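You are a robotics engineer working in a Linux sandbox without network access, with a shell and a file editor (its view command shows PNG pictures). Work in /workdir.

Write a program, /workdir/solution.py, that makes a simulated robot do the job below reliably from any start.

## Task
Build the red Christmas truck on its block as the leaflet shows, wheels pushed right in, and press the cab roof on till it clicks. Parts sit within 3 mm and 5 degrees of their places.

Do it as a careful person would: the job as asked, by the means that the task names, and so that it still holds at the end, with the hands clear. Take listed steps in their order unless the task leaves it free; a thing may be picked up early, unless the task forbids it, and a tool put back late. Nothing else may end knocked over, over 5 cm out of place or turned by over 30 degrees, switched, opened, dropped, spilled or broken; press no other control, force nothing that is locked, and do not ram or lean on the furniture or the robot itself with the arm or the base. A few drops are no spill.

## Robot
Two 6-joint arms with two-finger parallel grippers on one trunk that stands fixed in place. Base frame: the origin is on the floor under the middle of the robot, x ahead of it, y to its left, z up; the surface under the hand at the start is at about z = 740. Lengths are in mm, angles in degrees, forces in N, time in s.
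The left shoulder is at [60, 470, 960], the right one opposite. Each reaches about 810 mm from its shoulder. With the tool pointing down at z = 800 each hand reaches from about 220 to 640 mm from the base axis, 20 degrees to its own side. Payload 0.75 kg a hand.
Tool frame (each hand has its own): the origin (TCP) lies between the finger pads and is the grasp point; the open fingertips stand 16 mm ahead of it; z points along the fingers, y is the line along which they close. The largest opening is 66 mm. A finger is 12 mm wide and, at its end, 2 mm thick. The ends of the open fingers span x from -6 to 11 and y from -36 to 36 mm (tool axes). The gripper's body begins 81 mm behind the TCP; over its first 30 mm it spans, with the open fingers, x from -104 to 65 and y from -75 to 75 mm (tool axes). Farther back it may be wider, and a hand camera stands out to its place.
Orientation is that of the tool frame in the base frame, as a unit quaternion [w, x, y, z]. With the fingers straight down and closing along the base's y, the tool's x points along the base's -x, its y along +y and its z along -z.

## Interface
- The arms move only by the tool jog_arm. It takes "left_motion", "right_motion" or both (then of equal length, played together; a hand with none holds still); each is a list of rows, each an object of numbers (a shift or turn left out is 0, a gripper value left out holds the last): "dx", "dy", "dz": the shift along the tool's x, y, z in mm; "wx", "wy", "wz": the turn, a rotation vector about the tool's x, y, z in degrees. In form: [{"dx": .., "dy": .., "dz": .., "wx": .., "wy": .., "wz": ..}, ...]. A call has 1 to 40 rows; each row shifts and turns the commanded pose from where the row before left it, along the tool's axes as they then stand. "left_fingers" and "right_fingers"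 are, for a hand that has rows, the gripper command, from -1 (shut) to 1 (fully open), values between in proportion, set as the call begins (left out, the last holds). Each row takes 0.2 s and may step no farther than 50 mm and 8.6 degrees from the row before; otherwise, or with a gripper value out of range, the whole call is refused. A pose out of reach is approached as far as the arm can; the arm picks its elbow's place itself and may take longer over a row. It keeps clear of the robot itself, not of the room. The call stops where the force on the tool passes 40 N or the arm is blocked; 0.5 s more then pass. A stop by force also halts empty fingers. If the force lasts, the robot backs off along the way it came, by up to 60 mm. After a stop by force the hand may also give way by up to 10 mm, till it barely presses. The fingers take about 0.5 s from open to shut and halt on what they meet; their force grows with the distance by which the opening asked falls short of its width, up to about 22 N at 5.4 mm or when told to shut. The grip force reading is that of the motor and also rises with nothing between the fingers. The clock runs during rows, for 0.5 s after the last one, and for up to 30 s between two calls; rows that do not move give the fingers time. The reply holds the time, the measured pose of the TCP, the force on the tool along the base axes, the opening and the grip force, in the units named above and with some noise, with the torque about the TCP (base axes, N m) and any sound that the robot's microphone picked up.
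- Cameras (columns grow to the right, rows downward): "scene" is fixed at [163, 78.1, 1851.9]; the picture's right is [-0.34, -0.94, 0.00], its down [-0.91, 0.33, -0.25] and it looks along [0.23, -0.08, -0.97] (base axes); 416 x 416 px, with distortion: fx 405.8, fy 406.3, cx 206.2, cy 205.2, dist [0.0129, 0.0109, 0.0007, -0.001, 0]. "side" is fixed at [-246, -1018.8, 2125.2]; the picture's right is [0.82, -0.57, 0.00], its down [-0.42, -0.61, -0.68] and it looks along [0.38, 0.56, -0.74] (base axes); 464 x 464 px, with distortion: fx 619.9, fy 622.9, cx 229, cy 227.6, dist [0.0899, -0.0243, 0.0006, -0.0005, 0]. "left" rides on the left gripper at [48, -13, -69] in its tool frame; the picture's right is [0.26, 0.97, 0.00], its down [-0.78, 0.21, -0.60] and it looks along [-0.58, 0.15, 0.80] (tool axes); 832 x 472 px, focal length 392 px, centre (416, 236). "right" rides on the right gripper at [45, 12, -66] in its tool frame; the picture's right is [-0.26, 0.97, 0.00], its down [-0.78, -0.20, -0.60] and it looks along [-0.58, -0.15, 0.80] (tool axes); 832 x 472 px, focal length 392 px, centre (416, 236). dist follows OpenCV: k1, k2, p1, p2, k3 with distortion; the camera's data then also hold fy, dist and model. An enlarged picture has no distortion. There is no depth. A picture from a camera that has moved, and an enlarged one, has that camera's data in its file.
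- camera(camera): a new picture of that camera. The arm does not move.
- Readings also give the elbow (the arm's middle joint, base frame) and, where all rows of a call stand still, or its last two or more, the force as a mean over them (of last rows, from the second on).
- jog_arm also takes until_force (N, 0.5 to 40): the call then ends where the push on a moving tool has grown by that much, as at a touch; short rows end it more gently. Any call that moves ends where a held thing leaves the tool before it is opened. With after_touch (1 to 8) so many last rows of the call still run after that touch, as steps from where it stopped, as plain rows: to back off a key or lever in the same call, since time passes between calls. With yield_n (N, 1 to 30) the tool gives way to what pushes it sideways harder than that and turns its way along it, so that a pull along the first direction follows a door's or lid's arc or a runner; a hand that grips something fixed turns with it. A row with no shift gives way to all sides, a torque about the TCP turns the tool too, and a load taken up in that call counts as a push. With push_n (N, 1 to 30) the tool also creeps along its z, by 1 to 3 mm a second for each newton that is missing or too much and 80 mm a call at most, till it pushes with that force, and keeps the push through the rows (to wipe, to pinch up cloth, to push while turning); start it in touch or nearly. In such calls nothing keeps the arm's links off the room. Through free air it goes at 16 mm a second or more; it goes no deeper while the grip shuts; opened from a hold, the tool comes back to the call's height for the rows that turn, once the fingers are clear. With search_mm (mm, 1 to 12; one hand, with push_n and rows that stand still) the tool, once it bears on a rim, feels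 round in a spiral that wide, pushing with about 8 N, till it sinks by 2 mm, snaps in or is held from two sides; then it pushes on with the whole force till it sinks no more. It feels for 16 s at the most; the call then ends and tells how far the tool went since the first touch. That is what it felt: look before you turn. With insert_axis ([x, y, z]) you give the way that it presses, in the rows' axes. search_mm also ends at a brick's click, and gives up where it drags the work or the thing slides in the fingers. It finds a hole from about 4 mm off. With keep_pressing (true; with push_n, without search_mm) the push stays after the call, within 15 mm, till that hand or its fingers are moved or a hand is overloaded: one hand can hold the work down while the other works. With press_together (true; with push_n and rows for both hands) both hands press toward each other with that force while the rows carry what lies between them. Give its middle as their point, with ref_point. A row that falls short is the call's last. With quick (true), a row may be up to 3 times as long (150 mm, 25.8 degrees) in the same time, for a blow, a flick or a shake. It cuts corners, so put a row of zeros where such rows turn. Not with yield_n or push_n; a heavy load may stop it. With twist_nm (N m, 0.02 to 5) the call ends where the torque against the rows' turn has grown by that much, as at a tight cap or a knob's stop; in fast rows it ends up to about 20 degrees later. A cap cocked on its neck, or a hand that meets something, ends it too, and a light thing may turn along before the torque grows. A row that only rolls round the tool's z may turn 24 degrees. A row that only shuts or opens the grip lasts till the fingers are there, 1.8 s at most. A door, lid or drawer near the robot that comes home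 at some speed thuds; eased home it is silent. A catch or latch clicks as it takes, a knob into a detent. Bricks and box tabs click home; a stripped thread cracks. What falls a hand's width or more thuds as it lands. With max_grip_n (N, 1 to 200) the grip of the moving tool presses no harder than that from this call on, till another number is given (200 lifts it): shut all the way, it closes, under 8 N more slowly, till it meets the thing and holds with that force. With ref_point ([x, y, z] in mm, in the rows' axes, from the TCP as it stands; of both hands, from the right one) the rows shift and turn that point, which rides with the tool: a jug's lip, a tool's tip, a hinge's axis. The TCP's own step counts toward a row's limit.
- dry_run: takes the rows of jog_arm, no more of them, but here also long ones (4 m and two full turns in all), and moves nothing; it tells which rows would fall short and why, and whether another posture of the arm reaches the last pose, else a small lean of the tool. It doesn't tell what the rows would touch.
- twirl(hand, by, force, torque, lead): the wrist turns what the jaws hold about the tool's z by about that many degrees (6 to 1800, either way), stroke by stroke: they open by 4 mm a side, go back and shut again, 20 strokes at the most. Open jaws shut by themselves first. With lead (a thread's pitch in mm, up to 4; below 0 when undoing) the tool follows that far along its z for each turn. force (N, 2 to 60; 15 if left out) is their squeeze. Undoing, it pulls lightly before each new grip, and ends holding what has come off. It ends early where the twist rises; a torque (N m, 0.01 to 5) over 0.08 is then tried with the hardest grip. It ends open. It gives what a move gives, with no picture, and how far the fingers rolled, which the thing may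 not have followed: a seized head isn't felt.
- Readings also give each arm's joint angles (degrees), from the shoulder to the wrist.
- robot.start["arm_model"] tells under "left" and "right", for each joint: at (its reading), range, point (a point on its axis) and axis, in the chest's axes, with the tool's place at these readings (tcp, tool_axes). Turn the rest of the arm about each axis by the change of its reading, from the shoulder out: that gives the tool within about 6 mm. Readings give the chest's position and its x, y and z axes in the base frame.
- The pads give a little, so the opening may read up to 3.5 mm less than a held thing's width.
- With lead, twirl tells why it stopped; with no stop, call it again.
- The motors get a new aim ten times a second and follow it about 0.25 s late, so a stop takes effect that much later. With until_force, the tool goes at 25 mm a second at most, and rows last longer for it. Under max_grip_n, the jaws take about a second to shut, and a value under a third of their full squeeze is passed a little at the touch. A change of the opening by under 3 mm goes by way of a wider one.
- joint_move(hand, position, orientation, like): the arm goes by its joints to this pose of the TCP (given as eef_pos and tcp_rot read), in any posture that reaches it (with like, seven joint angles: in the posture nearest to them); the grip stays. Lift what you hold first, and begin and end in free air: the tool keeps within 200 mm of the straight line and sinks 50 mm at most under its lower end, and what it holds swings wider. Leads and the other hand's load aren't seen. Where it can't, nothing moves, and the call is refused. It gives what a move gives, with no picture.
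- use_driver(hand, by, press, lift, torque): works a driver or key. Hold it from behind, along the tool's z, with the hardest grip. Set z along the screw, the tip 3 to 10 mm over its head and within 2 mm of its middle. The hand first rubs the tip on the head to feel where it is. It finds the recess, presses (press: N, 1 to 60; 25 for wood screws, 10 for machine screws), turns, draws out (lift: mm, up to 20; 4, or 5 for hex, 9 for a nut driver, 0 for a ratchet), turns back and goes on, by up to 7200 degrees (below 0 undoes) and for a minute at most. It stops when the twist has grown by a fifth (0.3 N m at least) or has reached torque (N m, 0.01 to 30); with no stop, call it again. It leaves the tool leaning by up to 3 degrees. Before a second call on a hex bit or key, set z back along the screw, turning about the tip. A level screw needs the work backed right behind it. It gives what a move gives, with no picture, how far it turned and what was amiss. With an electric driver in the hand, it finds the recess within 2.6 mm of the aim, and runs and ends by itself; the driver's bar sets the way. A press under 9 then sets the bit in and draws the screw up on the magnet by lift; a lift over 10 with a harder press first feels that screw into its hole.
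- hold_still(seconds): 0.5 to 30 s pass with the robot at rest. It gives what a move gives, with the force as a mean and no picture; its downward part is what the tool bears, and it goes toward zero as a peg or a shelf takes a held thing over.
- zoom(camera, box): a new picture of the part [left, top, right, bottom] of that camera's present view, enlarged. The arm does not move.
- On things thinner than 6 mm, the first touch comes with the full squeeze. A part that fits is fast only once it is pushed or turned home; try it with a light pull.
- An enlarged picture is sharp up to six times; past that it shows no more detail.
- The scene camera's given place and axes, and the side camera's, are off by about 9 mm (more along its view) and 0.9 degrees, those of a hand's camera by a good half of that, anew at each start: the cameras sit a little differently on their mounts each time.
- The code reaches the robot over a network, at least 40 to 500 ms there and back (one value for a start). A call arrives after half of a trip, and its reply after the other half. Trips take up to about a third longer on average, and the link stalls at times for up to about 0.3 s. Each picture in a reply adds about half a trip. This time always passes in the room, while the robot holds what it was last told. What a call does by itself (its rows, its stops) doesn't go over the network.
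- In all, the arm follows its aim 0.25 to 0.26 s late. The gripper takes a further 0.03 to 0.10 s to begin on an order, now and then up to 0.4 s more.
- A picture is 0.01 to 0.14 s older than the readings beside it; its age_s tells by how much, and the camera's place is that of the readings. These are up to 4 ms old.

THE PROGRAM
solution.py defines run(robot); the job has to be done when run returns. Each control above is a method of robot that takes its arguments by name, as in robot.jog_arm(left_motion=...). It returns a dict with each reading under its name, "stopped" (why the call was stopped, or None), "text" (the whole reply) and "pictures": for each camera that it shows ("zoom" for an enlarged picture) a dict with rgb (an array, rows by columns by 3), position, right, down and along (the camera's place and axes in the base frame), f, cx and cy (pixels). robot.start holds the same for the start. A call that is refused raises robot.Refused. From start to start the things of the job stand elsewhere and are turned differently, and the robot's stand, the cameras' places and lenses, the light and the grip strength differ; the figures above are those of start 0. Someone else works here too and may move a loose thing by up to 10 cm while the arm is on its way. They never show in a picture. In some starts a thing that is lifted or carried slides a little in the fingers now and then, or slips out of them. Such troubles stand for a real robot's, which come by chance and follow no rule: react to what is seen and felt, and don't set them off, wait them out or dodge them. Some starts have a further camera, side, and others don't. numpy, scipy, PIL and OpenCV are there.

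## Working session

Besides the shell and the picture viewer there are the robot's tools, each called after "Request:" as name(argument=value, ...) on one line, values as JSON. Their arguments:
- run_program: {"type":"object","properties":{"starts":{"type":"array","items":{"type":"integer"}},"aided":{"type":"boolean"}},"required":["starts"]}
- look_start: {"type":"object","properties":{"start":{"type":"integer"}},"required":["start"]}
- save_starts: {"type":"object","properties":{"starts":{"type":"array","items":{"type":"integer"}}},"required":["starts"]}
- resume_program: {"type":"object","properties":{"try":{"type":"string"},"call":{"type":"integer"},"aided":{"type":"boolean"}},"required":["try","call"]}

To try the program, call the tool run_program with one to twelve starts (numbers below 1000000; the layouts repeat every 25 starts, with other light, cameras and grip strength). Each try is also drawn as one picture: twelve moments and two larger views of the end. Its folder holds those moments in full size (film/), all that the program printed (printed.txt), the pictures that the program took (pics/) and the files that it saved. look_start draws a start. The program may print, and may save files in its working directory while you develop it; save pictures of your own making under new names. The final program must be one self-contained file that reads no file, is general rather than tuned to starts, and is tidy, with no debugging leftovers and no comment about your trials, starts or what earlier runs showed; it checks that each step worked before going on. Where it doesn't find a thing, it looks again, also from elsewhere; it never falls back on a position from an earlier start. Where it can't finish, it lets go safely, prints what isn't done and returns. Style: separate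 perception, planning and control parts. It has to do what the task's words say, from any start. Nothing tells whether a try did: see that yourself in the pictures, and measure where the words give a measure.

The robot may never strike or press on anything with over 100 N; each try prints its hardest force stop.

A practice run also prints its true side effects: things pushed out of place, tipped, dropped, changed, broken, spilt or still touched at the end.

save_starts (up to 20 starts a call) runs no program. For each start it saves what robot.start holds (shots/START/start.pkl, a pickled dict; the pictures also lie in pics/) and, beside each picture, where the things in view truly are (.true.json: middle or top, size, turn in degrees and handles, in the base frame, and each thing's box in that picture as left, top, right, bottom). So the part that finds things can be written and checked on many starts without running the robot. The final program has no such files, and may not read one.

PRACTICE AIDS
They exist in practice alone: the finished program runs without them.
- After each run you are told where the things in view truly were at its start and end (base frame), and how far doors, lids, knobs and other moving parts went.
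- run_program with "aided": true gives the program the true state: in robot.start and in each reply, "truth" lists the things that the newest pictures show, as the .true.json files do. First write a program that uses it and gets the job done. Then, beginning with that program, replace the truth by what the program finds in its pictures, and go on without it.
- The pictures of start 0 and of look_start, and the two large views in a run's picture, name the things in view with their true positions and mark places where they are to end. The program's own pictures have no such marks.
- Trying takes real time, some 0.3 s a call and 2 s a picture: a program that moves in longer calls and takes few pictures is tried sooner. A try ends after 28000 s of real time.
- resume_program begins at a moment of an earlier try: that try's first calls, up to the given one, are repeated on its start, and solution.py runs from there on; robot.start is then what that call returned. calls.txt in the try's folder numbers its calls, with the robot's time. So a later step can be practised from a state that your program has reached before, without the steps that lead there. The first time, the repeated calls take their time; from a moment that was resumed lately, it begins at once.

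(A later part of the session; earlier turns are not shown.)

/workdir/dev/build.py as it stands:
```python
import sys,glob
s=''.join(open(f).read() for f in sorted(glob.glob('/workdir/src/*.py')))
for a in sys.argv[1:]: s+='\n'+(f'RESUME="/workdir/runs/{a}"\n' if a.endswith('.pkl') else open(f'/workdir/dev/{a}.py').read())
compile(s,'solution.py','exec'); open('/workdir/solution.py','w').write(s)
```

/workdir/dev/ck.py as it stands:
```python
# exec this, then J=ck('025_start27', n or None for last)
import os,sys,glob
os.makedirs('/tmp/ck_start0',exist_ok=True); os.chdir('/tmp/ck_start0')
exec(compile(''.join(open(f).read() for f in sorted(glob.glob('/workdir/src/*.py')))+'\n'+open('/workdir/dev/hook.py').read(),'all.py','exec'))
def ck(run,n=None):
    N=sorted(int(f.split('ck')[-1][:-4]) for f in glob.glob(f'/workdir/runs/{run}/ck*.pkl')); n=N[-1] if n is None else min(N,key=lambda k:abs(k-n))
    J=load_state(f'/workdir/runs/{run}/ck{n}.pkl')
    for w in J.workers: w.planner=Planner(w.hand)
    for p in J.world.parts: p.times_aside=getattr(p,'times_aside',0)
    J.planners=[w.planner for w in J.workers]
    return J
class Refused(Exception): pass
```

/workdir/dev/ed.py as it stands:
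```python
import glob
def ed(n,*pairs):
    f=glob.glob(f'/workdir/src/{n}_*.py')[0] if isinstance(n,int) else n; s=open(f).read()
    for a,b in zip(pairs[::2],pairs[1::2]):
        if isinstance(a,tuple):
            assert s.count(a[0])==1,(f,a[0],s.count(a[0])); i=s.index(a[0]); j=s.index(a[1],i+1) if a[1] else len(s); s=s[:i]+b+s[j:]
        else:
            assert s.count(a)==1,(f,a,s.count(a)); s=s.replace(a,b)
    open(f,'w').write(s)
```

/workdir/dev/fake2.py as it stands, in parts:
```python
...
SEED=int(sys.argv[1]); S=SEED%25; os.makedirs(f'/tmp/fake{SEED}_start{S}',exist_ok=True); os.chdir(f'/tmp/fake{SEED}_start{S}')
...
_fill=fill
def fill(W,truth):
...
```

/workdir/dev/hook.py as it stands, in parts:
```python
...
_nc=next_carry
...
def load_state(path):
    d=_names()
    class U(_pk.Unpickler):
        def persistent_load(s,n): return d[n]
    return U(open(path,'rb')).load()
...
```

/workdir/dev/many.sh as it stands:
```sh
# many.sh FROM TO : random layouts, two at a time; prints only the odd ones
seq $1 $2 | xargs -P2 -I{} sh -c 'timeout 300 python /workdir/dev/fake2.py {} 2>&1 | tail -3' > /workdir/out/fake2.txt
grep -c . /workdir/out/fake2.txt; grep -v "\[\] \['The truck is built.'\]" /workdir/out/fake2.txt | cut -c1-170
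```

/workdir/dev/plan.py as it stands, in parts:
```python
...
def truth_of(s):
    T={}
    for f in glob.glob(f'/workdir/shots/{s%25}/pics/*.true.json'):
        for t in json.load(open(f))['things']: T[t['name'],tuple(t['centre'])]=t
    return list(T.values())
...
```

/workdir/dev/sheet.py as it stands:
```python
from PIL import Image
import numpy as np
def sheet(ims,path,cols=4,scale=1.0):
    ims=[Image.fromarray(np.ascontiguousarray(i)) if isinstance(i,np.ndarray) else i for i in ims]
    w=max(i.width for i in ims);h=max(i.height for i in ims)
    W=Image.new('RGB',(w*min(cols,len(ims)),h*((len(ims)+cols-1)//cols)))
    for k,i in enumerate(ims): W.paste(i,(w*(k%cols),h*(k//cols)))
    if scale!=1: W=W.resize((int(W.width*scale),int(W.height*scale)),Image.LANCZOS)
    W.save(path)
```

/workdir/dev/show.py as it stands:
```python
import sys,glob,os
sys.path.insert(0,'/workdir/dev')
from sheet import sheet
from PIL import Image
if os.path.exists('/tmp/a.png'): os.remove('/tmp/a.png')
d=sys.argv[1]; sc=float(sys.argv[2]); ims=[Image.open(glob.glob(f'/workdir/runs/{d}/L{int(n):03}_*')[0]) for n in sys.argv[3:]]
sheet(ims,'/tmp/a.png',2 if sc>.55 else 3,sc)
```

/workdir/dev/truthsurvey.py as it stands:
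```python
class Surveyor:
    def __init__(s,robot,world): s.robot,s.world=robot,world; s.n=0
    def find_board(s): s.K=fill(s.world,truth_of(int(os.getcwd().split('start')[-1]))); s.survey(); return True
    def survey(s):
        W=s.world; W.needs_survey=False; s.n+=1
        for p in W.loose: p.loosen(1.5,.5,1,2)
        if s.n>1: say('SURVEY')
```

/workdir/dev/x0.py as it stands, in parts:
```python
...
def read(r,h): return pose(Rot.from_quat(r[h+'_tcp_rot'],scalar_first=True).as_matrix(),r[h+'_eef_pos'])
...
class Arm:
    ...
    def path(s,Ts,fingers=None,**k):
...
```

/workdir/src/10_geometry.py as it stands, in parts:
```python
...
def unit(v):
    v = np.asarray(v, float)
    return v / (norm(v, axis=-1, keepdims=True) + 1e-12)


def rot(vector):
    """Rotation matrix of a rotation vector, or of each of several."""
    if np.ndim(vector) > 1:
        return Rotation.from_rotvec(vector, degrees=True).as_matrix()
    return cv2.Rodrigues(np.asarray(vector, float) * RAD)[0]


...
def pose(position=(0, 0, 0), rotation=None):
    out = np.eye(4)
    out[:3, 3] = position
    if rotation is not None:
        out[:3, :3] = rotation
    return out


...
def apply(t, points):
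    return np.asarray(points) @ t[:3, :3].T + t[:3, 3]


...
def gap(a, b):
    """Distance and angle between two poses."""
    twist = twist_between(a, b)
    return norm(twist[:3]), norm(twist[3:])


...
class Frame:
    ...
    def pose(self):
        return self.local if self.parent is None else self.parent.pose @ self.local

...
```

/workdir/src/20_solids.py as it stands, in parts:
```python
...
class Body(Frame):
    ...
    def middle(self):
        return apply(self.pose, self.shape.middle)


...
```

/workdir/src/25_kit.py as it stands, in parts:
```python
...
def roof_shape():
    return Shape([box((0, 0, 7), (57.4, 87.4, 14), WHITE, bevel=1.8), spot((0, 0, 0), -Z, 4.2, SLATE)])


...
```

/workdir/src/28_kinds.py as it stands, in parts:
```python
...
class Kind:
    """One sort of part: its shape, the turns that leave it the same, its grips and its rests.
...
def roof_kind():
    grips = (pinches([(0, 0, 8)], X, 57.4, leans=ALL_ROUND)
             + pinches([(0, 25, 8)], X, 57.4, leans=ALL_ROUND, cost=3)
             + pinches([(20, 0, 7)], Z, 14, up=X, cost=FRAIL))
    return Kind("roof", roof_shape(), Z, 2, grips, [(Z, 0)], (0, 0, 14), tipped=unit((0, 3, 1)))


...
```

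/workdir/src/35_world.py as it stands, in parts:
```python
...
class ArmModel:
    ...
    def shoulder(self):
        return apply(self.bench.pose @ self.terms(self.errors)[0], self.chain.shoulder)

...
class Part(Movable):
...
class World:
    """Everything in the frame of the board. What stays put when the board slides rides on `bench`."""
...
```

Request:
run_program(starts=[172], aided=true)

```text
start 172: the program ran to its end; ended at 1 s after 10 calls; force stops 0; side effects: none; picture: runs/038_start172/film.png
truly, at the start (base frame, mm): truck wheel middle [290.0, 174.0, 771.0], turned 180.0 degrees; truck wheel middle [370.0, 174.0, 771.0], turned 180.0 degrees; bed side middle [542.0, 213.0, 766.0], turned -172.0 degrees; stake rail middle [599.0, 86.0, 771.0], turned 89.0 degrees; little fir tree middle [422.0, 234.0, 799.0], turned 13.0 degrees; truck wheel middle [259.0, -123.0, 771.0], turned 109.0 degrees; truck wheel middle [388.0, -90.0, 771.0], turned -88.0 degrees; bed side middle [567.0, -50.0, 766.0], turned 33.0 degrees; stake rail middle [514.0, -275.0, 752.0], turned -6.0 degrees; little fir tree middle [298.0, -185.0, 799.0], turned -3.0 degrees; truck hood middle [310.0, 286.0, 768.0], turned 0.0 degrees; truck cab middle [378.0, -219.0, 789.0], turned -103.0 degrees; radiator grille middle [400.0, 295.0, 773.0], turned 0.0 degrees; tailgate middle [470.0, 310.0, 773.0], turned 0.0 degrees; cab roof middle [259.0, -274.0, 753.0], turned 178.0 degrees; truck chassis middle [422.0, 50.0, 781.0], turned 0.0 degrees
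truly, at the end (base frame, mm): truck wheel middle [290.0, 174.0, 771.0], turned 180.0 degrees; truck wheel middle [370.0, 174.0, 771.0], turned 180.0 degrees; bed side middle [542.0, 213.0, 766.0], turned -172.0 degrees; stake rail middle [599.0, 86.0, 771.0], turned 89.0 degrees; little fir tree middle [422.0, 234.0, 799.0], turned 13.0 degrees; truck wheel middle [259.0, -123.0, 771.0], turned 109.0 degrees; truck wheel middle [388.0, -90.0, 771.0], turned -88.0 degrees; bed side middle [567.0, -50.0, 766.0], turned 33.0 degrees; stake rail middle [514.0, -275.0, 752.0], turned -6.0 degrees; little fir tree middle [298.0, -185.0, 799.0], turned -3.0 degrees; truck hood middle [310.0, 286.0, 768.0], turned 0.0 degrees; truck cab middle [378.0, -219.0, 789.0], turned -103.0 degrees; radiator grille middle [400.0, 295.0, 773.0], turned 0.0 degrees; tailgate middle [470.0, 310.0, 773.0], turned 0.0 degrees; cab roof middle [259.0, -274.0, 753.0], turned 178.0 degrees; truck chassis middle [422.0, 50.0, 781.0], turned 0.0 degrees
770 90 0 0 [ 0.  0. -1.] right hand would fall short: row 31, 32, 33, 34, 35, 36, 37, 38, 39, 40 (row 31: the arm would meet the robot's body; short by 6.0 mm and 0.0 degrees; no clear posture reaches the last pose from here)
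770 90 30 0 [-0.   -0.5  -0.87] right hand would fall short: row 25, 26, 27, 28, 29, 30, 31, 32, 33, 34, 35, 36, 37, 38, 39, 40 (row 25: the arm would meet the robot's body; short by 3.0 mm and 0.0 degrees; no clear posture reaches 
770 90 -30 0 [ 0.    0.5  -0.87] right hand would fall short: row 26, 27, 28, 29, 30, 31, 32, 33, 34, 35, 36, 37, 38, 39, 40 (row 26: the arm would meet the robot's body; short by 6.0 mm and 0.0 degrees; no clear posture reaches the 
770 90 0 5 [ 0.09  0.   -1.  ] right hand would fall short: row 28, 29, 30, 31, 32, 33, 34, 35, 36, 37, 38, 39, 40 (row 28: the arm would meet the robot's body; short by 3.0 mm and 0.0 degrees; no clear posture reaches the last pos
770 90 0 -5 [-0.09  0.   -1.  ] right hand would fall short: row 32, 33, 34, 35, 36, 37, 38, 39, 40 (row 32: the arm would meet the robot's body; short by 4.0 mm and 0.0 degrees; no clear posture reaches the last pose from here)
780 90 0 0 [ 0.  0. -1.] right hand would fall short: row 31, 32, 33, 34, 35, 36, 37, 38, 39, 40 (row 31: the arm would meet the robot's body; short by 5.0 mm and 0.0 degrees; no clear posture reaches the last pose from here)
790 90 0 0 [ 0.  0. -1.] right hand would fall short: row 31, 32, 33, 34, 35, 36, 37, 38, 39, 40 (row 31: the arm would meet the robot's body; short by 3.0 mm and 0.0 degrees; no clear posture reaches the last pose from here)
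800 90 0 0 [ 0.  0. -1.] right hand would fall short: row 32, 33, 34, 35, 36, 37, 38, 39, 40 (row 32: the arm would meet the robot's body; short by 4.0 mm and 0.0 degrees; no clear posture reaches the last pose from here)
770 -90 0 0 [ 0. -0. -1.] right hand would fall short: row 31, 32, 33, 34, 35, 36, 37, 38, 39, 40 (row 31: the arm would meet the robot's body; short by 5.0 mm and 0.0 degrees; no clear posture reaches the last pose from here)
770 0 0 0 [ 0.  0. -1.] every row is in reach
```

```bash
cd /workdir && python dev/build.py && cat > /tmp/t8.py <<'EOF'
exec(open('/workdir/dev/ck.py').read())
KX={4:525,19:525,7:525,8:525,13:525,**{k:475 for k in (2,6,9,10,11,15,17,20,21,24)}}
for d in sorted(glob.glob('/workdir/runs/03[237]_*')):
    r=os.path.basename(d); S=int(r.split('start')[1]); kx=KX.get(S%25,425); out=[]
    for n in (60,250):
        w=ck(r,n).world
        out+=[[round(float(h.model.shoulder[0]+kx-h.chain.shoulder[0]),1) for h in w.hands]]
    print(r,'scene',(w.platform.local[[0,2],3]+(kx,749)).round(1),out,'bench',w.bench.pose[0,3].round(),'z',[round(float(h.model.shoulder[2]+749-h.chain.shoulder[2]),1) for h in w.hands])
EOF
sed -i 's/h.model.shoulder\[0\]+kx/apply(inv(w.bench.pose),h.model.shoulder)[0]+kx/' /tmp/t8.py; python /tmp/t8.py; cat dev/fake2.py | cut -c1-240
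```

```text
032_start104 scene [ 3.2 -4.1] [[-0.1, 3.3], [-0.5, 9.2]] bench 96.0 z [0.5, 0.3]
032_start106 scene [-4.   2.5] [[-6.0, 5.4], [-6.4, 11.1]] bench 48.0 z [-0.9, 1.1]
032_start110 scene [ 0.7 -1.7] [[1.5, 0.8], [1.9, 5.5]] bench 50.0 z [0.7, 0.3]
032_start112 scene [ 8.1 14. ] [[-6.6, 8.6], [-6.9, 8.4]] bench 0.0 z [-0.4, -0.2]
032_start119 scene [10.6 14.4] [[-3.0, 8.0], [-2.9, 2.8]] bench 102.0 z [1.4, 0.7]
032_start121 scene [-7.1  4.1] [[6.6, -1.3], [6.2, -4.2]] bench 49.0 z [0.8, -0.5]
033_start100 scene [-9.8  5.9] [[-6.9, 4.1], [-6.3, 4.9]] bench 0.0 z [0.6, 0.3]
033_start102 scene [  4.8 -12.6] [[-8.8, 0.6], [-9.3, 2.7]] bench 54.0 z [0.8, 1.3]
033_start103 scene [ 5.9 10.9] [[-4.9, -9.3], [-5.0, -8.6]] bench -0.0 z [1.8, -0.2]
033_start107 scene [-0.9  0.2] [[10.0, 6.3], [10.1, 6.2]] bench 92.0 z [0.8, -0.3]
033_start116 scene [-1.1 14.8] [[-8.1, 7.7], [-7.6, 9.6]] bench 0.0 z [0.5, 0.0]
037_start150 scene [-2.2 18.2] [[-6.2, 3.8], [-6.4, 4.3]] bench 0.0 z [0.9, -0.3]
037_start151 scene [-0.8  3.9] [[9.7, -1.0], [9.5, 2.8]] bench 0.0 z [1.1, 0.5]
037_start155 scene [-0.9 -7. ] [[0.3, 5.2], [0.1, 3.6]] bench 0.0 z [0.3, 0.7]
037_start158 scene [6.3 6.2] [[7.8, -4.5], [8.4, 1.8]] bench 97.0 z [1.3, 0.6]
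037_start161 scene [ 6. -7.] [[-4.8, -6.1], [-3.8, -4.2]] bench 55.0 z [-1.0, 0.5]
037_start163 scene [-1.5 18.3] [[1.3, -8.0], [1.1, -3.7]] bench 103.0 z [1.6, -0.7]
037_start168 scene [-9.6 14.9] [[2.7, -1.9], [2.1, 2.7]] bench -0.0 z [-0.0, -1.1]
037_start170 scene [ 2.3 12.2] [[5.5, -1.1], [6.3, -1.2]] bench 45.0 z [0.2, 1.8]
037_start172 scene [7.1 4.6] [[3.1, 1.4], [3.8, 6.7]] bench 0.0 z [0.3, 0.6]
# random layouts with the ideal robot: python dev/fake2.py SEED
import sys,os,pickle,glob
SEED=int(sys.argv[1]); S=SEED%25; os.makedirs(f'/tmp/fake{SEED}_start{S}',exist_ok=True); os.chdir(f'/tmp/fake{SEED}_start{S}')
exec(compile(''.join(open(f).read() for f in sorted(glob.glob('/workdir/src/*.py')))+'\n'+open('/workdir/dev/hook.py').read()+'\n'+open('/workdir/dev/truthsurvey.py').read(),'all.py','exec'))
_fill=fill
def fill(W,truth):
    rng=np.random.default_rng(SEED); pool={}
    for s in range(25):
        V=World(pickle.load(open(f'/workdir/shots/{S}/start.pkl','rb'))) if s==0 else V
        V.parts=[]; _fill(V,truth_of(s))
        for p in V.parts: pool.setdefault((p.kind,p.middle[1]>0),[]).append(p.pose)
    K=_fill(W,truth); W.parts=[p for p in W.parts if p.kind in (GRILLE,TAILGATE)]
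    for k,left in [(CAB,0),(HOOD,1),(ROOF,0)]+[(k,l) for k in (WHEEL,WHEEL,BED_SIDE,RAIL,TREE) for l in (0,1)]:
        Rl=Relief(W.things); Rp=Relief([W.chassis,W.divider,*W.parts]); pts=cloud(k.shape,4)
        for n in range(3000):
            P0=pool[k,bool(left)]; T=P0[rng.integers(len(P0))]
            if any(gap(T,h)[0]<3 for h in HOLDERS.get(k,[])):
                if Rp.clearance((apply(T,pts)*(1,1,0)+6*Z)[None])[0]>=3: break
                continue
            m=apply(T,k.shape.middle); up=Z if k not in (RAIL,TREE,WHEEL,BED_SIDE) or rng.random()>(.2 if k in (RAIL,TREE) else .04) else k.rests[1][0]
            T=pose(m*(1,1,0)+rng.normal(size=3)*(10,10,0),rot(rng.uniform(0,360)*Z)@swing(up,Z))@pose(-k.shape.middle); P=apply(T,pts); low=P[:,2]<P[:,2].min()+6; u=Rl.under(P[low])
            T[2,3]+=u.max()-P[:,2].min(); P=apply(T,pts)
            if min(norm((P.mean(0)-h.model.shoulder)[:2]) for h in W.hands)<738 and u.max()<.5 and np.ptp(u)<.5 and (P[:,2]>Rl.under(P)-.3).all() and Rp.clearance((P*(1,1,0)+9*Z)[None])[0]>=8: break
        W.parts.append(Part(k,T))
    return K
class R:
    class Refused(Exception): pass
    def __init__(s):
        s.start=pickle.load(open(f'/workdir/shots/{S}/start.pkl','rb')); s.r=dict(s.start); s.r.update(text='',stopped=None,time=0); s.H={k:Hand(k,s.start,Frame()) for k in('left','right')}; s.cmd={}
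    def put(s,k):
        c=s.H[k].chain; q=c.inverse(s.cmd[k])[0]; T=c.forward(q-sag_and_friction(c,q)[0])
        s.r[k+'_eef_pos']=T[:3,3]; s.r[k+'_tcp_rot']=np.roll(Rotation.from_matrix(T[:3,:3]).as_quat(),1); s.r['time']+=.9; return dict(s.r)
    def joint_move(s,hand,position,orientation,like):
        s.cmd[hand]=pose(position,Rotation.from_quat(np.roll(orientation,-1)).as_matrix()); return s.put(hand)
    def jog_arm(s,**a):
      for k in('left','right'):
       if k+'_motion' in a:
        assert len(a[k+'_motion'])<=40
        for r in a[k+'_motion']: s.cmd[k]=twisted(s.cmd[k],np.array([r.get(n,0) for n in Arm.ROW])); s.r['time']+=.2
        if k+'_fingers' in a: s.r[k+'_grip_width']=max((a[k+'_fingers']+1)*33,(7 if any(f.name=='hold_board' for f in _tb.extract_stack()) else G['w']) if 'max_grip_n' in a else 0)
        o=s.put(k)
      return o
G={'w':40}
_sf=sag_and_friction
def sag_and_friction(c,q): a,b=_sf(c,q); return 0*a,0*b
def look(s,h,sub=None,**k):
    for b in (sub,s.world.chassis):
        if b: b.spread=np.eye(6)*.01
    if getattr(sub,'seat',None): sub.pose=sub.seat.pose
    return True
Arm._give=lambda *a:np.zeros(6)
Arm.push=lambda *a:0
Eyes.look=look
_p=Worker.pick
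def pick(s,p,c): G['w']=c.width; _p(s,p,c); G['w']=40
Worker.pick=pick
t0=_t.time(); import io,contextlib; o=io.StringIO()
with contextlib.redirect_stdout(o): run(R())
L=open('log.txt').read(); hard=[(m[0],m[1]) for m in re.findall(r'== (.*?) [0-9.]+s .*? cost (\d+)',L) if int(m[1])>44]
print(SEED,f'{_t.time()-t0:.0f}s',L.count(' == '),hard,list(dict.fromkeys(o.getvalue().splitlines())),flush=True)
if 'is built' in o.getvalue() and 'At the' not in o.getvalue(): os.system('rm ck*.pkl')
```

```bash
cd /workdir && python - <<'EOF'
exec(open('/workdir/dev/ed.py').read())
ed(28, """    return Kind("roof", roof_shape(), Z, 2, grips, [(Z, 0)], (0, 0, 14), tipped=unit((0, 3, 1)))
""", """    return Kind("roof", roof_shape(), Z, 2, grips, [(Z, 0)], (0, 0, 14), (0, -4, 4, -8, 8, -12, 12),
                tipped=unit((0, 3, 1)))
""")
s=open('/workdir/dev/fake2.py').read()
a=s.index('def fill(W,truth):'); b=s.index('class R:')
s=s[:a]+'''def fill(W,truth):
    K=_fill(W,truth); rng=np.random.default_rng(SEED)
    for p in W.parts:
        m=p.middle; p.pose=pose(m+rng.normal(size=3)*(.7,.7,.4),rot(rng.normal(size=3)*(1,1,1.5)))@pose(-m)@p.pose
    return K
_pr=World.place_robot
def pr(s,b): _pr(s,b); s.platform.local=pose((float(os.environ.get('DX',12)),0,12))@b
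World.place_robot=pr
'''+s[b:]
open('/workdir/dev/fake3.py','w').write(s)
open('/workdir/dev/many3.sh','w').write(open('/workdir/dev/many.sh').read().replace('fake2','fake3'))
EOF
cat > /tmp/t1.py <<'EOF'
exec(open('/workdir/dev/ck.py').read())
import time
for run,n,dx in (('037_start172',None,0),('037_start172',None,5),('037_start172',None,10),('034_start148',None,0)):
  J=ck(run,n); w=J.world; w.platform.local=pose(dx*X)@w.platform.local
  seat=[s for s in w.seats if not s.is_done][0]
  for k in range(3):
    r=_nc(J.planners,w,seat)
    if not r: print(run,dx,None); break
    T=r[0].pose@r[1].pick_grip
    print(run,dx,seat.name,r[0].name, r[0].middle.round(), round(float(r[1].cost)), r[1].hand.side, 'z',T[:3,2].round(2).tolist(),'pad',apply(r[1].pick_grip,PAD), gap(r[1].pick_grip,r[1].square_grip)[1].round(), r[2])
    if r[2]: break
    r[0].pose=r[1].goal
EOF
python /tmp/t1.py; timeout 560 bash dev/many3.sh 0 24
```

```text
037_start172 0 roof roof [-166. -324.    4.] 13 right z [-0.2, -0.34, -0.92] pad [0. 0. 8.] 12.0 True
037_start172 5 roof roof [-166. -324.    4.] 13 right z [-0.2, -0.34, -0.92] pad [0. 0. 8.] 12.0 True
037_start172 10 roof roof [-166. -324.    4.] 34 right z [-0.2, -0.34, -0.92] pad [0. 0. 8.] 12.0 True
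034_start148 0 None
25
0 16s 13 [] ['CRASH e 3203, in run', '  File "all.py", line 3086, in run', '  File "all.py", line 3076, in build', '  File "all.py", line 3076, in <genexpr>', '  File "al
2 20s 15 [] ['CRASH e 3203, in run', '  File "all.py", line 3086, in run', '  File "all.py", line 3076, in build', '  File "all.py", line 3076, in <genexpr>', '  File "al
4 19s 13 [] ['CRASH e 3203, in run', '  File "all.py", line 3086, in run', '  File "all.py", line 3076, in build', '  File "all.py", line 3076, in <genexpr>', '  File "al
3 29s 17 [] ['CRASH e 3203, in run', '  File "all.py", line 3086, in run', '  File "all.py", line 3076, in build', '  File "all.py", line 3076, in <genexpr>', '  File "al
11 22s 15 [] ['CRASH e 3203, in run', '  File "all.py", line 3086, in run', '  File "all.py", line 3076, in build', '  File "all.py", line 3076, in <genexpr>', '  File "a
13 20s 15 [] ['CRASH e 3203, in run', '  File "all.py", line 3086, in run', '  File "all.py", line 3076, in build', '  File "all.py", line 3076, in <genexpr>', '  File "a
14 25s 18 [] ['CRASH e 3203, in run', '  File "all.py", line 3086, in run', '  File "all.py", line 3076, in build', '  File "all.py", line 3076, in <genexpr>', '  File "a
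16 5s 4 [] ['CRASH e 3203, in run', '  File "all.py", line 3086, in run', '  File "all.py", line 3076, in build', '  File "all.py", line 3076, in <genexpr>', '  File "all
17 18s 12 [] ['CRASH e 3203, in run', '  File "all.py", line 3086, in run', '  File "all.py", line 3076, in build', '  File "all.py", line 3076, in <genexpr>', '  File "a
18 14s 11 [] ['CRASH e 3203, in run', '  File "all.py", line 3086, in run', '  File "all.py", line 3076, in build', '  File "all.py", line 3076, in <genexpr>', '  File "a
20 7s 4 [] ['CRASH e 3203, in run', '  File "all.py", line 3086, in run', '  File "all.py", line 3076, in build', '  File "all.py", line 3076, in <genexpr>', '  File "all
19 19s 14 [] ['CRASH e 3203, in run', '  File "all.py", line 3086, in run', '  File "all.py", line 3076, in build', '  File "all.py", line 3076, in <genexpr>', '  File "a
22 6s 6 [] ['CRASH e 3203, in run', '  File "all.py", line 3086, in run', '  File "all.py", line 3076, in build', '  File "all.py", line 3076, in <genexpr>', '  File "all
24 18s 14 [] ['CRASH e 3203, in run', '  File "all.py", line 3086, in run', '  File "all.py", line 3076, in build', '  File "all.py", line 3076, in <genexpr>', '  File "a
```

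```bash
cd /workdir; tail -22 /tmp/fake16_start16/log.txt | cut -c1-160; for s in 0 2 4 3 11 13 14 16 17 18 19 20 22 24; do echo "$s: $(grep '==' /tmp/fake${s}_start$s/log.txt | tail -1 | cut -c1-100)"; done; cat dev/truthsurvey.py | cut -c1-260
```

```text
 245.8  creep True [0. 0. 0.1]
 248.5  land [ 0. 0.1 -0. ]
 251.6  creep True [ 0. 0. -0.]
 259.0  creep True [-0. 0. 0.]
 259.0  peck True
 265.7 CK 79
 276.7 CRASH Traceback (most recent call last):
 File "all.py", line 3203, in run
 File "all.py", line 3086, in run
 File "all.py", line 3076, in build
 File "all.py", line 3076, in <genexpr>
 File "all.py", line 3054, in fill
 File "all.py", line 3044, in attempt
 File "all.py", line 3054, in <lambda>
 File "all.py", line 3098, in <lambda>
 File "all.py", line 3188, in _
 File "all.py", line 2964, in move_something
 File "all.py", line 2901, in locate
 File "all.py", line 1943, in __init__
AttributeError: 'NoneType' object has no attribute 'camera'

 276.7 END cpu 5 MB 162
0:  775.6 == tailgate 0.1s tailgate [-106. 228. 21.] cost 6 r w6 tilt35 gaze9 skew0 spare14 at[ 0. 0. 3
2:  976.5 == rear tree 0.1s tree [ 99. 240. 51.] cost 1 l w25 tilt20 gaze18 skew15 spare21 at[ 2. -0. 6
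4:  949.0 == rear tree 0.1s tree [295. 298. 41.] cost 4 l w25 tilt40 gaze10 skew15 spare22 at[ 1. -3. 7
3: 1045.1 == front tree 0.2s tree [ 197. -338. 41.] cost 8 r w25 tilt50 gaze17 skew15 spare9 at[-1. 4. 
11: 1155.6 == left stake rail 0.1s stake rail [ 39. -131. 22.] cost 3 r w6 tilt15 gaze22 skew0 spare16 a
13: 1047.8 == left stake rail 0.2s stake rail [ 11. 176. 22.] cost 6 l w6 tilt25 gaze61 skew5 spare18 at
14: 1107.8 == left stake rail 0.1s stake rail [ 99. 195. 27.] cost 1 l w6 tilt15 gaze22 skew0 spare21 at
16:  196.0 == rear right wheel 0.1s wheel [-130. 92. 22.] cost 6 r w46 tilt30 gaze10 skew0 spare18 at[ 0
17:  878.2 == rear tree 0.1s tree [ 6. 172. 49.] cost 0 l w33 tilt10 gaze27 skew15 spare21 at[ 1. -0. 45
18:  654.6 == left bed side 0.1s bed side [-98. -92. 16.] cost 2 l w14 tilt10 gaze27 skew0 spare21 at[ 0
19: 1039.0 == left stake rail 0.1s stake rail [100. 195. 26.] cost 1 l w6 tilt15 gaze22 skew0 spare21 at
20:  369.5 == rear right wheel 0.1s wheel [-134. -126. 22.] cost 6 r w46 tilt25 gaze17 skew15 spare17 at
22:  337.5 == hood 0.1s hood [-116. 236. 19.] cost 1 l w50 tilt0 gaze37 skew0 spare32 at[-28. 0. 19.] sh
24: 1006.0 == left stake rail 0.4s stake rail [ 53. -263. 22.] cost 11 r w6 tilt25 gaze60 skew5 spare12 
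class Surveyor:
    def __init__(s,robot,world): s.robot,s.world=robot,world; s.n=0
    def find_board(s): s.K=fill(s.world,truth_of(int(os.getcwd().split('start')[-1]))); s.survey(); return True
    def survey(s):
        W=s.world; W.needs_survey=False; s.n+=1
        for p in W.loose: p.loosen(1.5,.5,1,2)
        if s.n>1: say('SURVEY')
```

```bash
cd /workdir && cat > /tmp/t9.py <<'EOF'
exec(open('/workdir/dev/ck.py').read())
import pickle
L={}
for d in sorted(glob.glob('/workdir/runs/02[6-9]_*')+glob.glob('/workdir/runs/03[01237]_*')):
    r=os.path.basename(d); S=int(r.split('start')[1])
    try:
        N=sorted(int(f.split('ck')[-1][:-4]) for f in glob.glob(d+'/ck*.pkl'))
        if N[0]>30: continue
        w=load_state(f'{d}/ck{N[0]}.pkl').world
    except Exception as e: continue
    if len(w.parts)==15: L[S%25]=[(p.name,p.pose) for p in w.parts]
print(sorted(set(range(25))-set(L)))
for S in range(25):
    V=World(pickle.load(open(f'/workdir/shots/{S}/start.pkl','rb'))); fill(V,truth_of(S))
    print(S,len(V.parts),S in L,end='; ')
    if S not in L: L[S]=[(p.name,p.pose) for p in V.parts]
pickle.dump(L,open('/workdir/out/layouts.pkl','wb'))
EOF
python /tmp/t9.py; grep -n "def fill" -A22 dev/plan.py | cut -c1-220
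```

```text
[]
0 13 True; 1 15 True; 2 13 True; 3 13 True; 4 14 True; 5 15 True; 6 15 True; 7 15 True; 8 15 True; 9 15 True; 10 15 True; 11 14 True; 12 15 True; 13 14 True; 14 14 True; 15 15 True; 16 14 True; 17 13 True; 18 14 True; 19 14 True; 20 13 True; 21 15 True; 22 13 True; 23 15 True; 24 14 True; 8:def fill(W,truth):
9-    c=[t for t in truth if t['name']=='radiator grille'][0]['centre']; K=np.array([c[0]+25,c[1]-245,749])
10-    W.place_robot(pose(-K))
11-    for t in truth:
12-        if t['name'] in NAMES and t['tilt']==0:
13-            k=NAMES[t['name']]; T=pose(np.array(t['centre'])-K,rot((0,0,t['yaw'])))@pose(-k.shape.middle)
14-            T[2,3]+=t['foot_top_z'][0]-749-apply(T,k.shape.corners)[:,2].min(); W.parts.append(Part(k,T))
15-    return K
16-def describe(c,seat=None):
17-    T=c.goal@c.place_grip; q,sp=c.hand.model.inverse(T)
18-    return f"{c.hand.side[0]} w{c.width:.0f} tilt{angle(T[:3,2],-Z):.0f} gaze{angle(T[:3,:3]@c.hand.camera.local[:3,2],-Z):.0f} skew{min(angle(np.abs(c.place_grip[:3,1]),a) for a in (X,Y)):.0f} spare{sp:.0f} at{apply(
19-if __name__=='__main__':
20-  for s in map(int,sys.argv[1:]):
21-    S=pickle.load(open(f'/workdir/shots/{s}/start.pkl','rb')); W=World(S); K=fill(W,truth_of(s)); PL=[Planner(h) for h in W.hands]; print('==',s,K)
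22-    for seat in W.seats:
23-        t0=time.time(); c=[p for p in W.parts if p.kind is seat.kind and p.seat is None]
24-        if not c: p=Part(seat.kind,seat.pose); p.seat=seat; W.parts.append(p); continue
25-        p=min(c,key=lambda p:norm(p.middle-seat.pose[:3,3]*(1,4,1)))
26-        cost,cs=plan_carries(PL,Relief([b for b in W.things if b is not p]),p,seat)
27-        if cost>10: print(f'{seat.name:18} {cost:5.1f} {time.time()-t0:.1f}s',' | '.join(describe(c,seat if c is cs[-1] else None) for c in cs or []))
28-        p.pose=seat.pose; p.seat=seat
```

```bash
cd /workdir && python - <<'EOF'
exec(open('/workdir/dev/ed.py').read())
ed('/workdir/dev/fake3.py', "    for p in W.parts:\n        m=p.middle;", "    W.parts=[Part([k for k in KINDS if k.name==n][0],T) for n,T in pickle.load(open('/workdir/out/layouts.pkl','rb'))[S]]\n    for p in W.parts:\n        m=p.middle;",
"World.place_robot=pr\n", "World.place_robot=pr\nJob.inspect=lambda s,p:setattr(p,'is_doubtful',False)\nJob.STEPS_PER_SEAT=8\n", "int(m[1])>44", "int(m[1])>29")
EOF
timeout 570 bash dev/many3.sh 0 24
```

```text
25
2 32s 20 [('front tree', '46')] ['The truck is built.']
3 37s 22 [('right stake rail', '31')] ['The truck is built.']
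4 27s 17 [('front tree', '39')] ['The truck is built.']
6 29s 18 [('right stake rail', '35')] ['The truck is built.']
7 30s 19 [('right stake rail', '34')] ['The truck is built.']
14 29s 21 [('right stake rail', '35')] ['The truck is built.']
15 25s 17 [('right bed side', '40')] ['The truck is built.']
16 33s 18 [('rear left wheel', '46')] ['The truck is built.']
18 31s 19 [('right bed side', '64')] ['The truck is built.']
19 28s 17 [('right stake rail', '40')] ['The truck is built.']
20 32s 20 [('front tree', '39'), ('right stake rail', '42')] ['The truck is built.']
24 24s 16 [('right stake rail', '34')] ['The truck is built.']
```

```bash
cd /workdir && python - <<'EOF'
exec(open('/workdir/dev/ed.py').read())
ed('/workdir/dev/fake2.py', "class R:\n", "_pr=World.place_robot\ndef pr(s,b): _pr(s,b); s.platform.local=pose((7,0,8))@b\nWorld.place_robot=pr\nJob.inspect=lambda s,p:setattr(p,'is_doubtful',False)\nJob.STEPS_PER_SEAT=9\nclass R:\n")
EOF
(bash dev/many.sh 300 379 > out/many_300.txt 2>&1 &) ; n=$(grep -n "hood doesn't" runs/037_start170/log.txt | cut -d: -f1); sed -n "$((n-22)),$((n+16))p" runs/037_start170/log.txt | cut -c1-170; grep -h "misfit check" runs/037*/log.txt | sed 's/.*check //; s/[][]/ /g' | awk '{n=NF; if ($(n-2)>1.6||$(n-1)>1.9||$n>3) print}' | head -20
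```

```text
1629.8  L204 pick b0.47 t0.6 c0.66/0.3 True 0.76/0.6 [-0.2 0. 0.1 0.2 -0.1 -0. ]
1637.7  grip 5.1 [-0.8 -0.5 -1.3]
1640.1  L205 watch b0.59 t0.8 c0.62/0.4 True 0.69/0.6 [ 1.3 -0.1 -1.4 -0.7 -1.4 -0.3]
1644.2  L206 watch b0.84 t0.5 c0.02/1.1 True 0.65/0.6 [-0.8 0. 0.5 0.1 0.4 0.1]
1651.1  L207 view b0.80 t0.3 c0.48/0.5 True 0.64/1.0 [-0.5 1.2 0.8 1.5 1.6 0.4]
1658.9  creep True [-0.1 0.2 -1.3]
1658.9  L208 watch b0.76 t0.2 c0.54/0.5 True 0.68/1.0 [-0. 0.1 0.2 -0.3 -0.2 0.2]
1658.9  L209 watch b0.83 t0.9 c0.14/1.2 
1668.0  land [-0.2 -0.5 -1.2 -0.2 -0.1 -1.3]
1671.6  creep True [-0.4 0.3 -1.4]
1677.6  creep True [ 0.3 -0.4 2.4]
1677.6  peck True
1677.6  L210 watch b0.81 t0.1 c0.54/0.7 True 0.73/1.4 [-0.1 0.1 -0.3 0.2 0.3 0. ]
1677.6  L211 watch b0.83 t0.3 c0.00/1.3 
1694.3  L212 view b0.84 t0.5 c0.73/0.6 True 0.72/1.1 [ 0. -0.3 -0.1 -0.5 0.2 -0.2]
1694.3  misfit check right stake rail [-0. 0.2 0.6]
1707.3  L213 view b0.76 t0.6 c0.66/0.4 True 0.74/0.8 [-0. -0.1 -0. -0.2 0. -0.1]
1707.3  misfit check front right wheel [0.4 1.1 1. ]
1711.9  L214 view b0.78 t0.5 c0.53/0.4 True 0.72/0.9 [-0.1 0. 0. 0. 0. 0. ]
1711.9  misfit check rear right wheel [0.7 1. 0.8]
1716.4  L215 view b0.79 t0.5 c0.66/0.4 True 0.68/0.7 [ 0.8 4.7 10.8 -17.1 -0.6 -0.1]
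1716.4  misfit check hood [ 9.9 10.3 17.1]
1716.4 MISHAP the hood doesn't sit right
1716.4 CK 760
1716.4 == hood 0.1s hood [-80. 10. 65.] cost 5 l w50 tilt0 gaze36 skew0 spare32 at[-28. 0. 19.] short0/0
1730.7  L216 view b0.79 t0.3 c0.80/0.4 True 0.80/0.4 [-0.1 -0.1 0. 0. 0. -0. ]
1736.4  L217 pick b0.79 t0.5 c0.66/0.4 True 0.77/0.6 [ 0.2 0. -0.4 0.2 -0.4 -0. ]
1739.0  L218 pick b0.79 t0.4 c0.64/0.4 True 0.74/0.5 [-0.1 0. 0.1 -0. -0. -0. ]
1746.8  grip 49.8 [ 0.6 0.1 -0.2]
1749.0  L219 watch b0.80 t0.8 c0.65/0.4 True 0.75/0.5 [ 0.6 -0.2 0.1 0. 0. -0.8]
1752.3  L220 watch b0.79 t0.5 c0.70/0.4 True 0.77/0.5 [-0.1 -0. -0. 0. 0.1 0. ]
1762.4  creep False [ 1. -0.9 16.4]
1766.1  L221 watch b0.79 t0.4 c0.70/0.4 True 0.78/0.5 [-0.9 0.1 -1.2 0. 2.9 0.2]
1776.4  creep False [ 1.5 -0.8 16.5]
1780.2  L222 watch b0.81 t0.1 c0.71/0.4 True 0.75/0.5 [-0.5 0. -0.4 0. 1.1 -0. ]
1787.2  L223 view b0.75 t0.5 c0.70/0.4 True 0.68/0.7 [-0.8 0.1 0.4 0.1 1. 0.2]
1797.7  creep True [-0.7 0.6 -1.7]
1797.7  L224 watch b0.77 t0.2 c0.73/0.4 True 0.65/0.8 [ 0.3 -0.2 0.3 -0.1 -0.1 0. ]
1797.7  L225 watch b0.75 t0.5 c0.65/0.4 
rear right wheel  4.2 0.3 2.1 
tailgate  1. 1. 3.8 
rear left wheel  1.9 0.5 1.6 
rear right wheel  2.9 0.2 2.  
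rear left wheel  2.2 0.4 1.2 
left stake rail  1.3 1.6 3.7 
left stake rail  0.4 1.4 3.6 
left stake rail  0.3 1.3 3.7 
left stake rail  0.2 1.2 3.6 
hood   9.9 10.3 17.1 
rear right wheel  5.7 0.2 2.2 
```

```bash
cd /workdir && n=$(grep -n "== hood" runs/037_start170/log.txt | head -1 | cut -d: -f1); sed -n "$n,$((n+42))p" runs/037_start170/log.txt | cut -c1-150; grep -n "== \|misfit check" runs/037_start170/log.txt | sed -n '/hood/,$p' | cut -c1-130 | head -24
```

```text
 575.7 == hood 0.1s hood [-147. 223. 19.] cost 1 l w50 tilt0 gaze36 skew0 spare32 at[-28. 0. 19.] short0/0
 590.8  L68 pick b0.84 t0.4 c0.00/0.4 True 0.79/0.6 [ 0.3 -0.1 -0.1 -0.3 -0.1 -0. ]
 593.3  L69 pick b0.85 t0.5 c0.00/0.4 True 0.77/0.5 [ 0. 0. 0.1 0.1 0.1 -0. ]
 598.7  grip 49.8 [ 0.5 -0.3 -0.2]
 600.9  L70 watch b0.84 t0.4 c0.00/0.4 True 0.71/0.5 [-0.3 -0.1 0.1 0. -0.2 0.1]
 609.3  L71 watch b0.73 t0.1 c0.74/0.4 True 0.77/0.5 [-0. 0. -0. -0.1 -0.4 -0.1]
 615.0  creep True [-0.5 0.3 -0.2]
 615.0  L72 watch b0.75 t0.2 c0.69/0.4 True 0.77/0.5 [-0. -0. -0. -0. 0. 0.]
 621.3  land [-0.2 0.5 -1.3 -0.1 0.4 -1.1]
 624.5  creep True [-0.2 0.2 0. ]
 628.0  creep True [ 0.2 -0.6 1. ]
 628.0  peck True
 628.0  L73 watch b0.75 t0.3 c0.68/0.4 True 0.79/0.5 [ 0.1 -0. 0.1 -0. -0.2 0. ]
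 635.6  L74 view b0.81 t0.5 c0.76/0.4 True 0.79/0.7 [ 0.7 -0.3 -0.2 0.1 -0.4 0. ]
 635.6  misfit check hood [-0.2 0.6 0.4]
 635.6 CK 296
 635.6 == roof 0.1s roof [-155. -203. 8.] cost 3 r w57 tilt30 gaze10 skew0 spare25 at[-0. 0. 8.] short0/0
 647.3  L75 pick b0.78 t0.3 c0.00/0.4 True 0.80/0.7 [ 0.2 -0.2 -0.2 0.1 0. -0.1]
 649.7  L76 pick b0.76 t0.4 c0.00/0.4 True 0.80/0.7 [-0.1 -0.1 -0.1 -0. 0.1 0. ]
 654.8  grip 57.6 [-0.1 0.6 -0.2]
 657.0  L77 watch b0.81 t0.2 c0.00/0.4 True 0.70/0.6 [ 0. -0.3 -0. -0.2 0. 0.1]
 661.6  L78 watch b0.80 t0.4 c0.78/0.4 True 0.81/0.5 [-0.1 -0.2 -0.1 0.1 0.2 -0.1]
 665.7  creep True [ 1.6 -0.7 1.4]
 665.7  L79 watch b0.80 t0.2 c0.80/0.4 True 0.80/0.5 [ 0. -0. 0. -0. 0. -0.]
 672.0  land [-0.9 -0.2 0.6 -0.9 -0.2 0.3]
 675.3  creep True [-0.2 -0.1 0.9]
 678.1  TEXT ['heard: snap']
 678.1  creep True [-0.2 0.1 1.9]
 678.1  peck True
 678.1  L80 watch b0.81 t0.2 c0.79/0.4 True 0.81/0.6 [-0. -0.1 0. -0.3 0. 0. ]
 688.8  L81 view b0.79 t0.6 c0.77/0.4 True 0.82/1.0 [ 0.3 0.1 0. 0.1 -1.4 0.1]
 688.8  misfit check roof [0. 0.1 1.4]
 688.8 CK 323
 688.8 == grille 0.6s grille [-25. 245. 24.] cost 11 l w46 tilt10 gaze27 skew0 spare37 at[ 0. 0. 38.] short3/0
 704.3  L82 pick b0.79 t0.6 c0.69/0.4 True 0.81/0.8 [ 0.6 0.1 -0.5 0.1 0.1 -0. ]
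 706.8  L83 pick b0.80 t0.4 c0.63/0.5 True 0.80/0.6 [ 0. 0. 0.5 0.2 -0.2 -0.1]
 712.1  grip 45.0 [ 0.1 -1. 0.1]
 714.3  L84 watch b0.79 t0.5 c0.71/0.5 True 0.81/0.5 [ 0.1 -0.1 0.4 0.1 1. 0.3]
 718.8  L85 watch b0.82 t0.3 c0.83/0.4 True 0.82/0.4 [ 0. -0. -0. -0. -0. 0.]
 724.9  L86 view b0.74 t0.2 c0.71/0.4 True 0.82/1.1 [-0.4 0. -0.4 0.1 -0.1 -0.1]
 731.4  creep True [-0.3 1.1 1.1]
 731.4  L87 watch b0.74 t0.2 c0.71/0.4 True 0.83/1.1 [ 0.1 -0.1 -0.1 -0.1 -0. 0.2]
 731.4  L88 watch b0.83 t0.4 c0.85/0.4 
132: 575.7 == hood 0.1s hood [-147. 223. 19.] cost 1 l w50 tilt0 gaze36 skew0 spare32 at[-28. 0. 19.] short0/0
146: 635.6  misfit check hood [-0.2 0.6 0.4]
148: 635.6 == roof 0.1s roof [-155. -203. 8.] cost 3 r w57 tilt30 gaze10 skew0 spare25 at[-0. 0. 8.] short0/0
163: 688.8  misfit check roof [0. 0.1 1.4]
165: 688.8 == grille 0.6s grille [-25. 245. 24.] cost 11 l w46 tilt10 gaze27 skew0 spare37 at[ 0. 0. 38.] short3/0
182: 763.9  misfit check grille [0.8 0.3 0.3]
184: 763.9 == left bed side 1.3s bed side [ 126. -122. 17.] cost 4 r w14 tilt20 gaze56 skew0 spare35 at[38. 0. 26.]
193: 799.6 == left bed side 0.1s bed side [-98. -92. 17.] cost 2 l w14 tilt15 gaze22 skew0 spare23 at[ 0. 0. 30.] short0/0
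208: 862.5  misfit check left bed side [-0.3 0.3 0.4]
210: 862.5 == right bed side 0.3s bed side [ 32. -244. 17.] cost 16 r w14 tilt21 gaze21 skew5 spare6 at[ 0. 0. 30.] short0/0
224: 925.6  misfit check right bed side [0. 0.2 0.2]
226: 925.6 == tailgate 0.2s tailgate [ 46. 260. 24.] cost 5 l w6 tilt25 gaze11 skew5 spare14 at[ 0. 0. 39.] short0/0
250:1037.1  misfit check tailgate [-0.2 0.2 0.4]
255:1055.1 == rear tree 0.1s tree [128. 139. 50.] cost 1 l w33 tilt20 gaze18 skew15 spare18 at[ 2. -0. 45.] short0/0
278:1150.3  misfit check rear tree [0.8 0.2 0.1]
280:1150.3 == front tree 1.3s tree [ 317. -289. 8.] cost 39 r w22 tilt33 gaze9 skew0 spare36 at[-2. 0. 13.]
289:1198.2 == front tree 0.1s tree [ -72. -219. 18.] cost 8 l w25 tilt60 gaze26 skew15 spare20 at[-1. -4. 72.] short0/0
306:1275.4  misfit check front tree [0.5 0.4 0.1]
314:1307.9 == left stake rail 2.9s stake rail [ 57. -218. 22.] cost 5 r w6 tilt0 gaze37 skew0 spare27 at[26. 0. 24.]
328:1376.3 == left stake rail 3.2s stake rail [ 41. 142. 6.] cost 20 l w23 tilt0 gaze36 skew90 spare25 at[ 0. 0. 18.]
337:1423.8 == left stake rail 2.7s stake rail [-106. 220. 7.] cost 17 l w10 tilt55 gaze21 skew0 spare20 at[42. 5. 31.]
346:1462.3 == left stake rail 0.1s stake rail [ 70. 109. 22.] cost 0 l w6 tilt10 gaze27 skew0 spare22 at[ 0. -0. 24.] short0/0
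363:1537.3  misfit check left stake rail [0.3 0.1 0.3]
365:1537.3 == right stake rail 1.6s stake rail [-100. -78. 7.] cost 32 r w10 tilt30 gaze11 skew0 spare27 at[-42. 4. 3.]
```

```bash
cd /workdir && sed -n '250,255p;307,327p;365,385p' runs/037_start170/log.txt | cut -c1-170; python dev/show.py 037_start170 0.5 196 197 198 199 215 221
```

```text
1037.1  misfit check tailgate [-0.2 0.2 0.4]
1037.1 CK 477
1049.5  L124 inspect b0.80 t0.1 c0.00/0.5 
1055.1  L125 inspect b0.77 t0.1 c0.00/0.5 
1055.1 INSPECT L127 3s tree [ 316. -289. 8.] up[ 1. 0.1 -0.1] 0.75 -> tree [ 317. -289. 8.] up[ 1. 0.1 -0.1] 0.75
1055.1 == rear tree 0.1s tree [128. 139. 50.] cost 1 l w33 tilt20 gaze18 skew15 spare18 at[ 2. -0. 45.] short0/0
1275.4 CK 572
1286.2  L155 inspect b0.74 t0.1 c0.54/0.5 
1290.8  L156 inspect b0.76 t0.2 c0.55/0.5 
1290.8 INSPECT L158 3s stake rail [ 57. -218. 22.] up[-0. -0. 1.] 0.63 -> stake rail [ 57. -218. 22.] up[-0. -0. 1.] 0.61
1304.0  L159 inspect b0.78 t0.2 c0.61/0.4 
1307.9  L160 inspect b0.80 t0.5 c0.63/0.4 
1307.9 INSPECT L162 4s stake rail [ 41. 142. 6.] up[-0. -1. -0.] 0.81 -> stake rail [ 40. 142. 6.] up[-0. -1. 0.] 0.76
1307.9 == left stake rail 2.9s stake rail [ 57. -218. 22.] cost 5 r w6 tilt0 gaze37 skew0 spare27 at[26. 0. 24.]
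1326.5  L163 pick b0.71 t0.7 c0.36/1.2 True 0.77/1.0 [ 0.2 0.4 -0.5 0.5 -0.2 -0.1]
1329.1  L164 pick b0.71 t0.6 c0.42/0.9 True 0.73/0.8 [ 0.3 -0.2 -0.3 -0.2 -0. -0. ]
1336.7  grip 5.1 [-0.8 1.2 0.8]
1339.1  L165 watch b0.71 t0.5 c0.00/0.9 True 0.73/1.8 [ 1.3 -2.4 -2.2 -3.4 -0.7 0.5]
1343.7  L166 watch b0.79 t0.4 c0.39/0.9 True 0.78/1.5 [ 2.4 -0.1 -2.9 0.5 -1.2 -0.1]
1347.7  creep True [-0.9 0.6 1.9]
1351.4  L167 put_down b0.78 t0.3 c0.63/0.5 True 0.56/2.3 [-9.7 -7.2 15.8 -3.8 -2.9 14.5]
1351.4 CK 600
1359.0 BENCH [0.4 0.2 0. ] [0. 0. 0.1] [45.2 1.9 0. ]
1359.0 SURVEY L168 2s lost [] new ['stake rail? [-100. -73. 27.] up[-0.1 -0.3 -1. ] 0.60'] lacks []
1371.7  L169 inspect b0.73 t0.6 c0.60/0.4 
1376.3  L170 inspect b0.71 t0.4 c0.50/0.4 
1376.3 INSPECT L172 4s stake rail [-100. -75. 16.] up[-0. -0.2 -1. ] 0.34 -> stake rail [-100. -78. 7.] up[-0. -1. 0.] 0.74
1537.3 == right stake rail 1.6s stake rail [-100. -78. 7.] cost 32 r w10 tilt30 gaze11 skew0 spare27 at[-42. 4. 3.]
1553.5  L193 pick b0.83 t0.7 c0.74/0.4 True 0.67/0.7 [ 0.1 0.9 1.1 0.9 -0.1 0.1]
1556.2  L194 pick b0.81 t0.5 c0.70/0.4 True 0.61/0.6 [-0.1 0.2 -0. -1.7 -0.3 0.5]
1564.0  grip 9.0 [ 2. 0.3 -1.3]
1566.4  L195 watch b0.77 t0.4 c0.69/0.4 True 0.52/0.5 [ 0.1 -0.6 1.2 -0.3 -0.7 -0.5]
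1572.2  L196 watch b0.78 t0.0 c0.00/0.4 True 0.53/0.5 [ 0.1 -1.5 0.9 1.3 -1.1 -1.4]
1576.2  creep True [1. 0.5 1.3]
1579.9  L197 put_down b0.81 t0.4 c0.00/0.4 True 0.58/0.7 [ 0.3 0.2 0.2 0.1 -0.2 -0.1]
1579.9 CK 702
1579.9 == right stake rail 1.1s stake rail [-105. -228. 7.] cost 19 r w10 tilt55 gaze21 skew0 spare30 at[42. -5. 31.]
1586.7  L198 pick b0.79 t1.0 c0.00/0.4 True 0.73/0.5 [-0.2 -0.2 0.2 0.5 0.2 0.2]
1589.1  L199 pick b0.79 t0.6 c0.00/0.4 True 0.75/0.6 [-0. -0.2 -0.6 -0.1 -0.1 0.1]
1596.4  grip 9.0 [ 0.2 1.2 -0.9]
1598.8  L200 watch b0.79 t0.6 c0.00/0.4 True 0.72/0.6 [ 0.5 0.1 -0.1 -0.1 -0.6 0.2]
1606.0  L201 watch b0.75 t0.6 c0.48/0.4 True 0.72/0.5 [ 0.2 0.1 0.2 0.9 -0.2 0.2]
1610.0  creep True [0.1 0.1 0.9]
1613.5  L202 put_down b0.68 t0.5 c0.56/0.4 True 0.68/0.6 [ 0.1 -0.1 -0. 0.4 0.3 -0. ]
1613.5 CK 719
1613.5 == right stake rail 0.2s stake rail [-82. -92. 22.] cost 3 l w6 tilt25 gaze61 skew0 spare19 at[-26. 0. 24.] short0/0
1626.8  L203 pick b0.71 t0.7 c0.70/0.3 True 0.80/0.6 [ 0.3 0.4 -0.1 -0.6 -0.4 0. ]
1629.8  L204 pick b0.47 t0.6 c0.66/0.3 True 0.76/0.6 [-0.2 0. 0.1 0.2 -0.1 -0. ]
```

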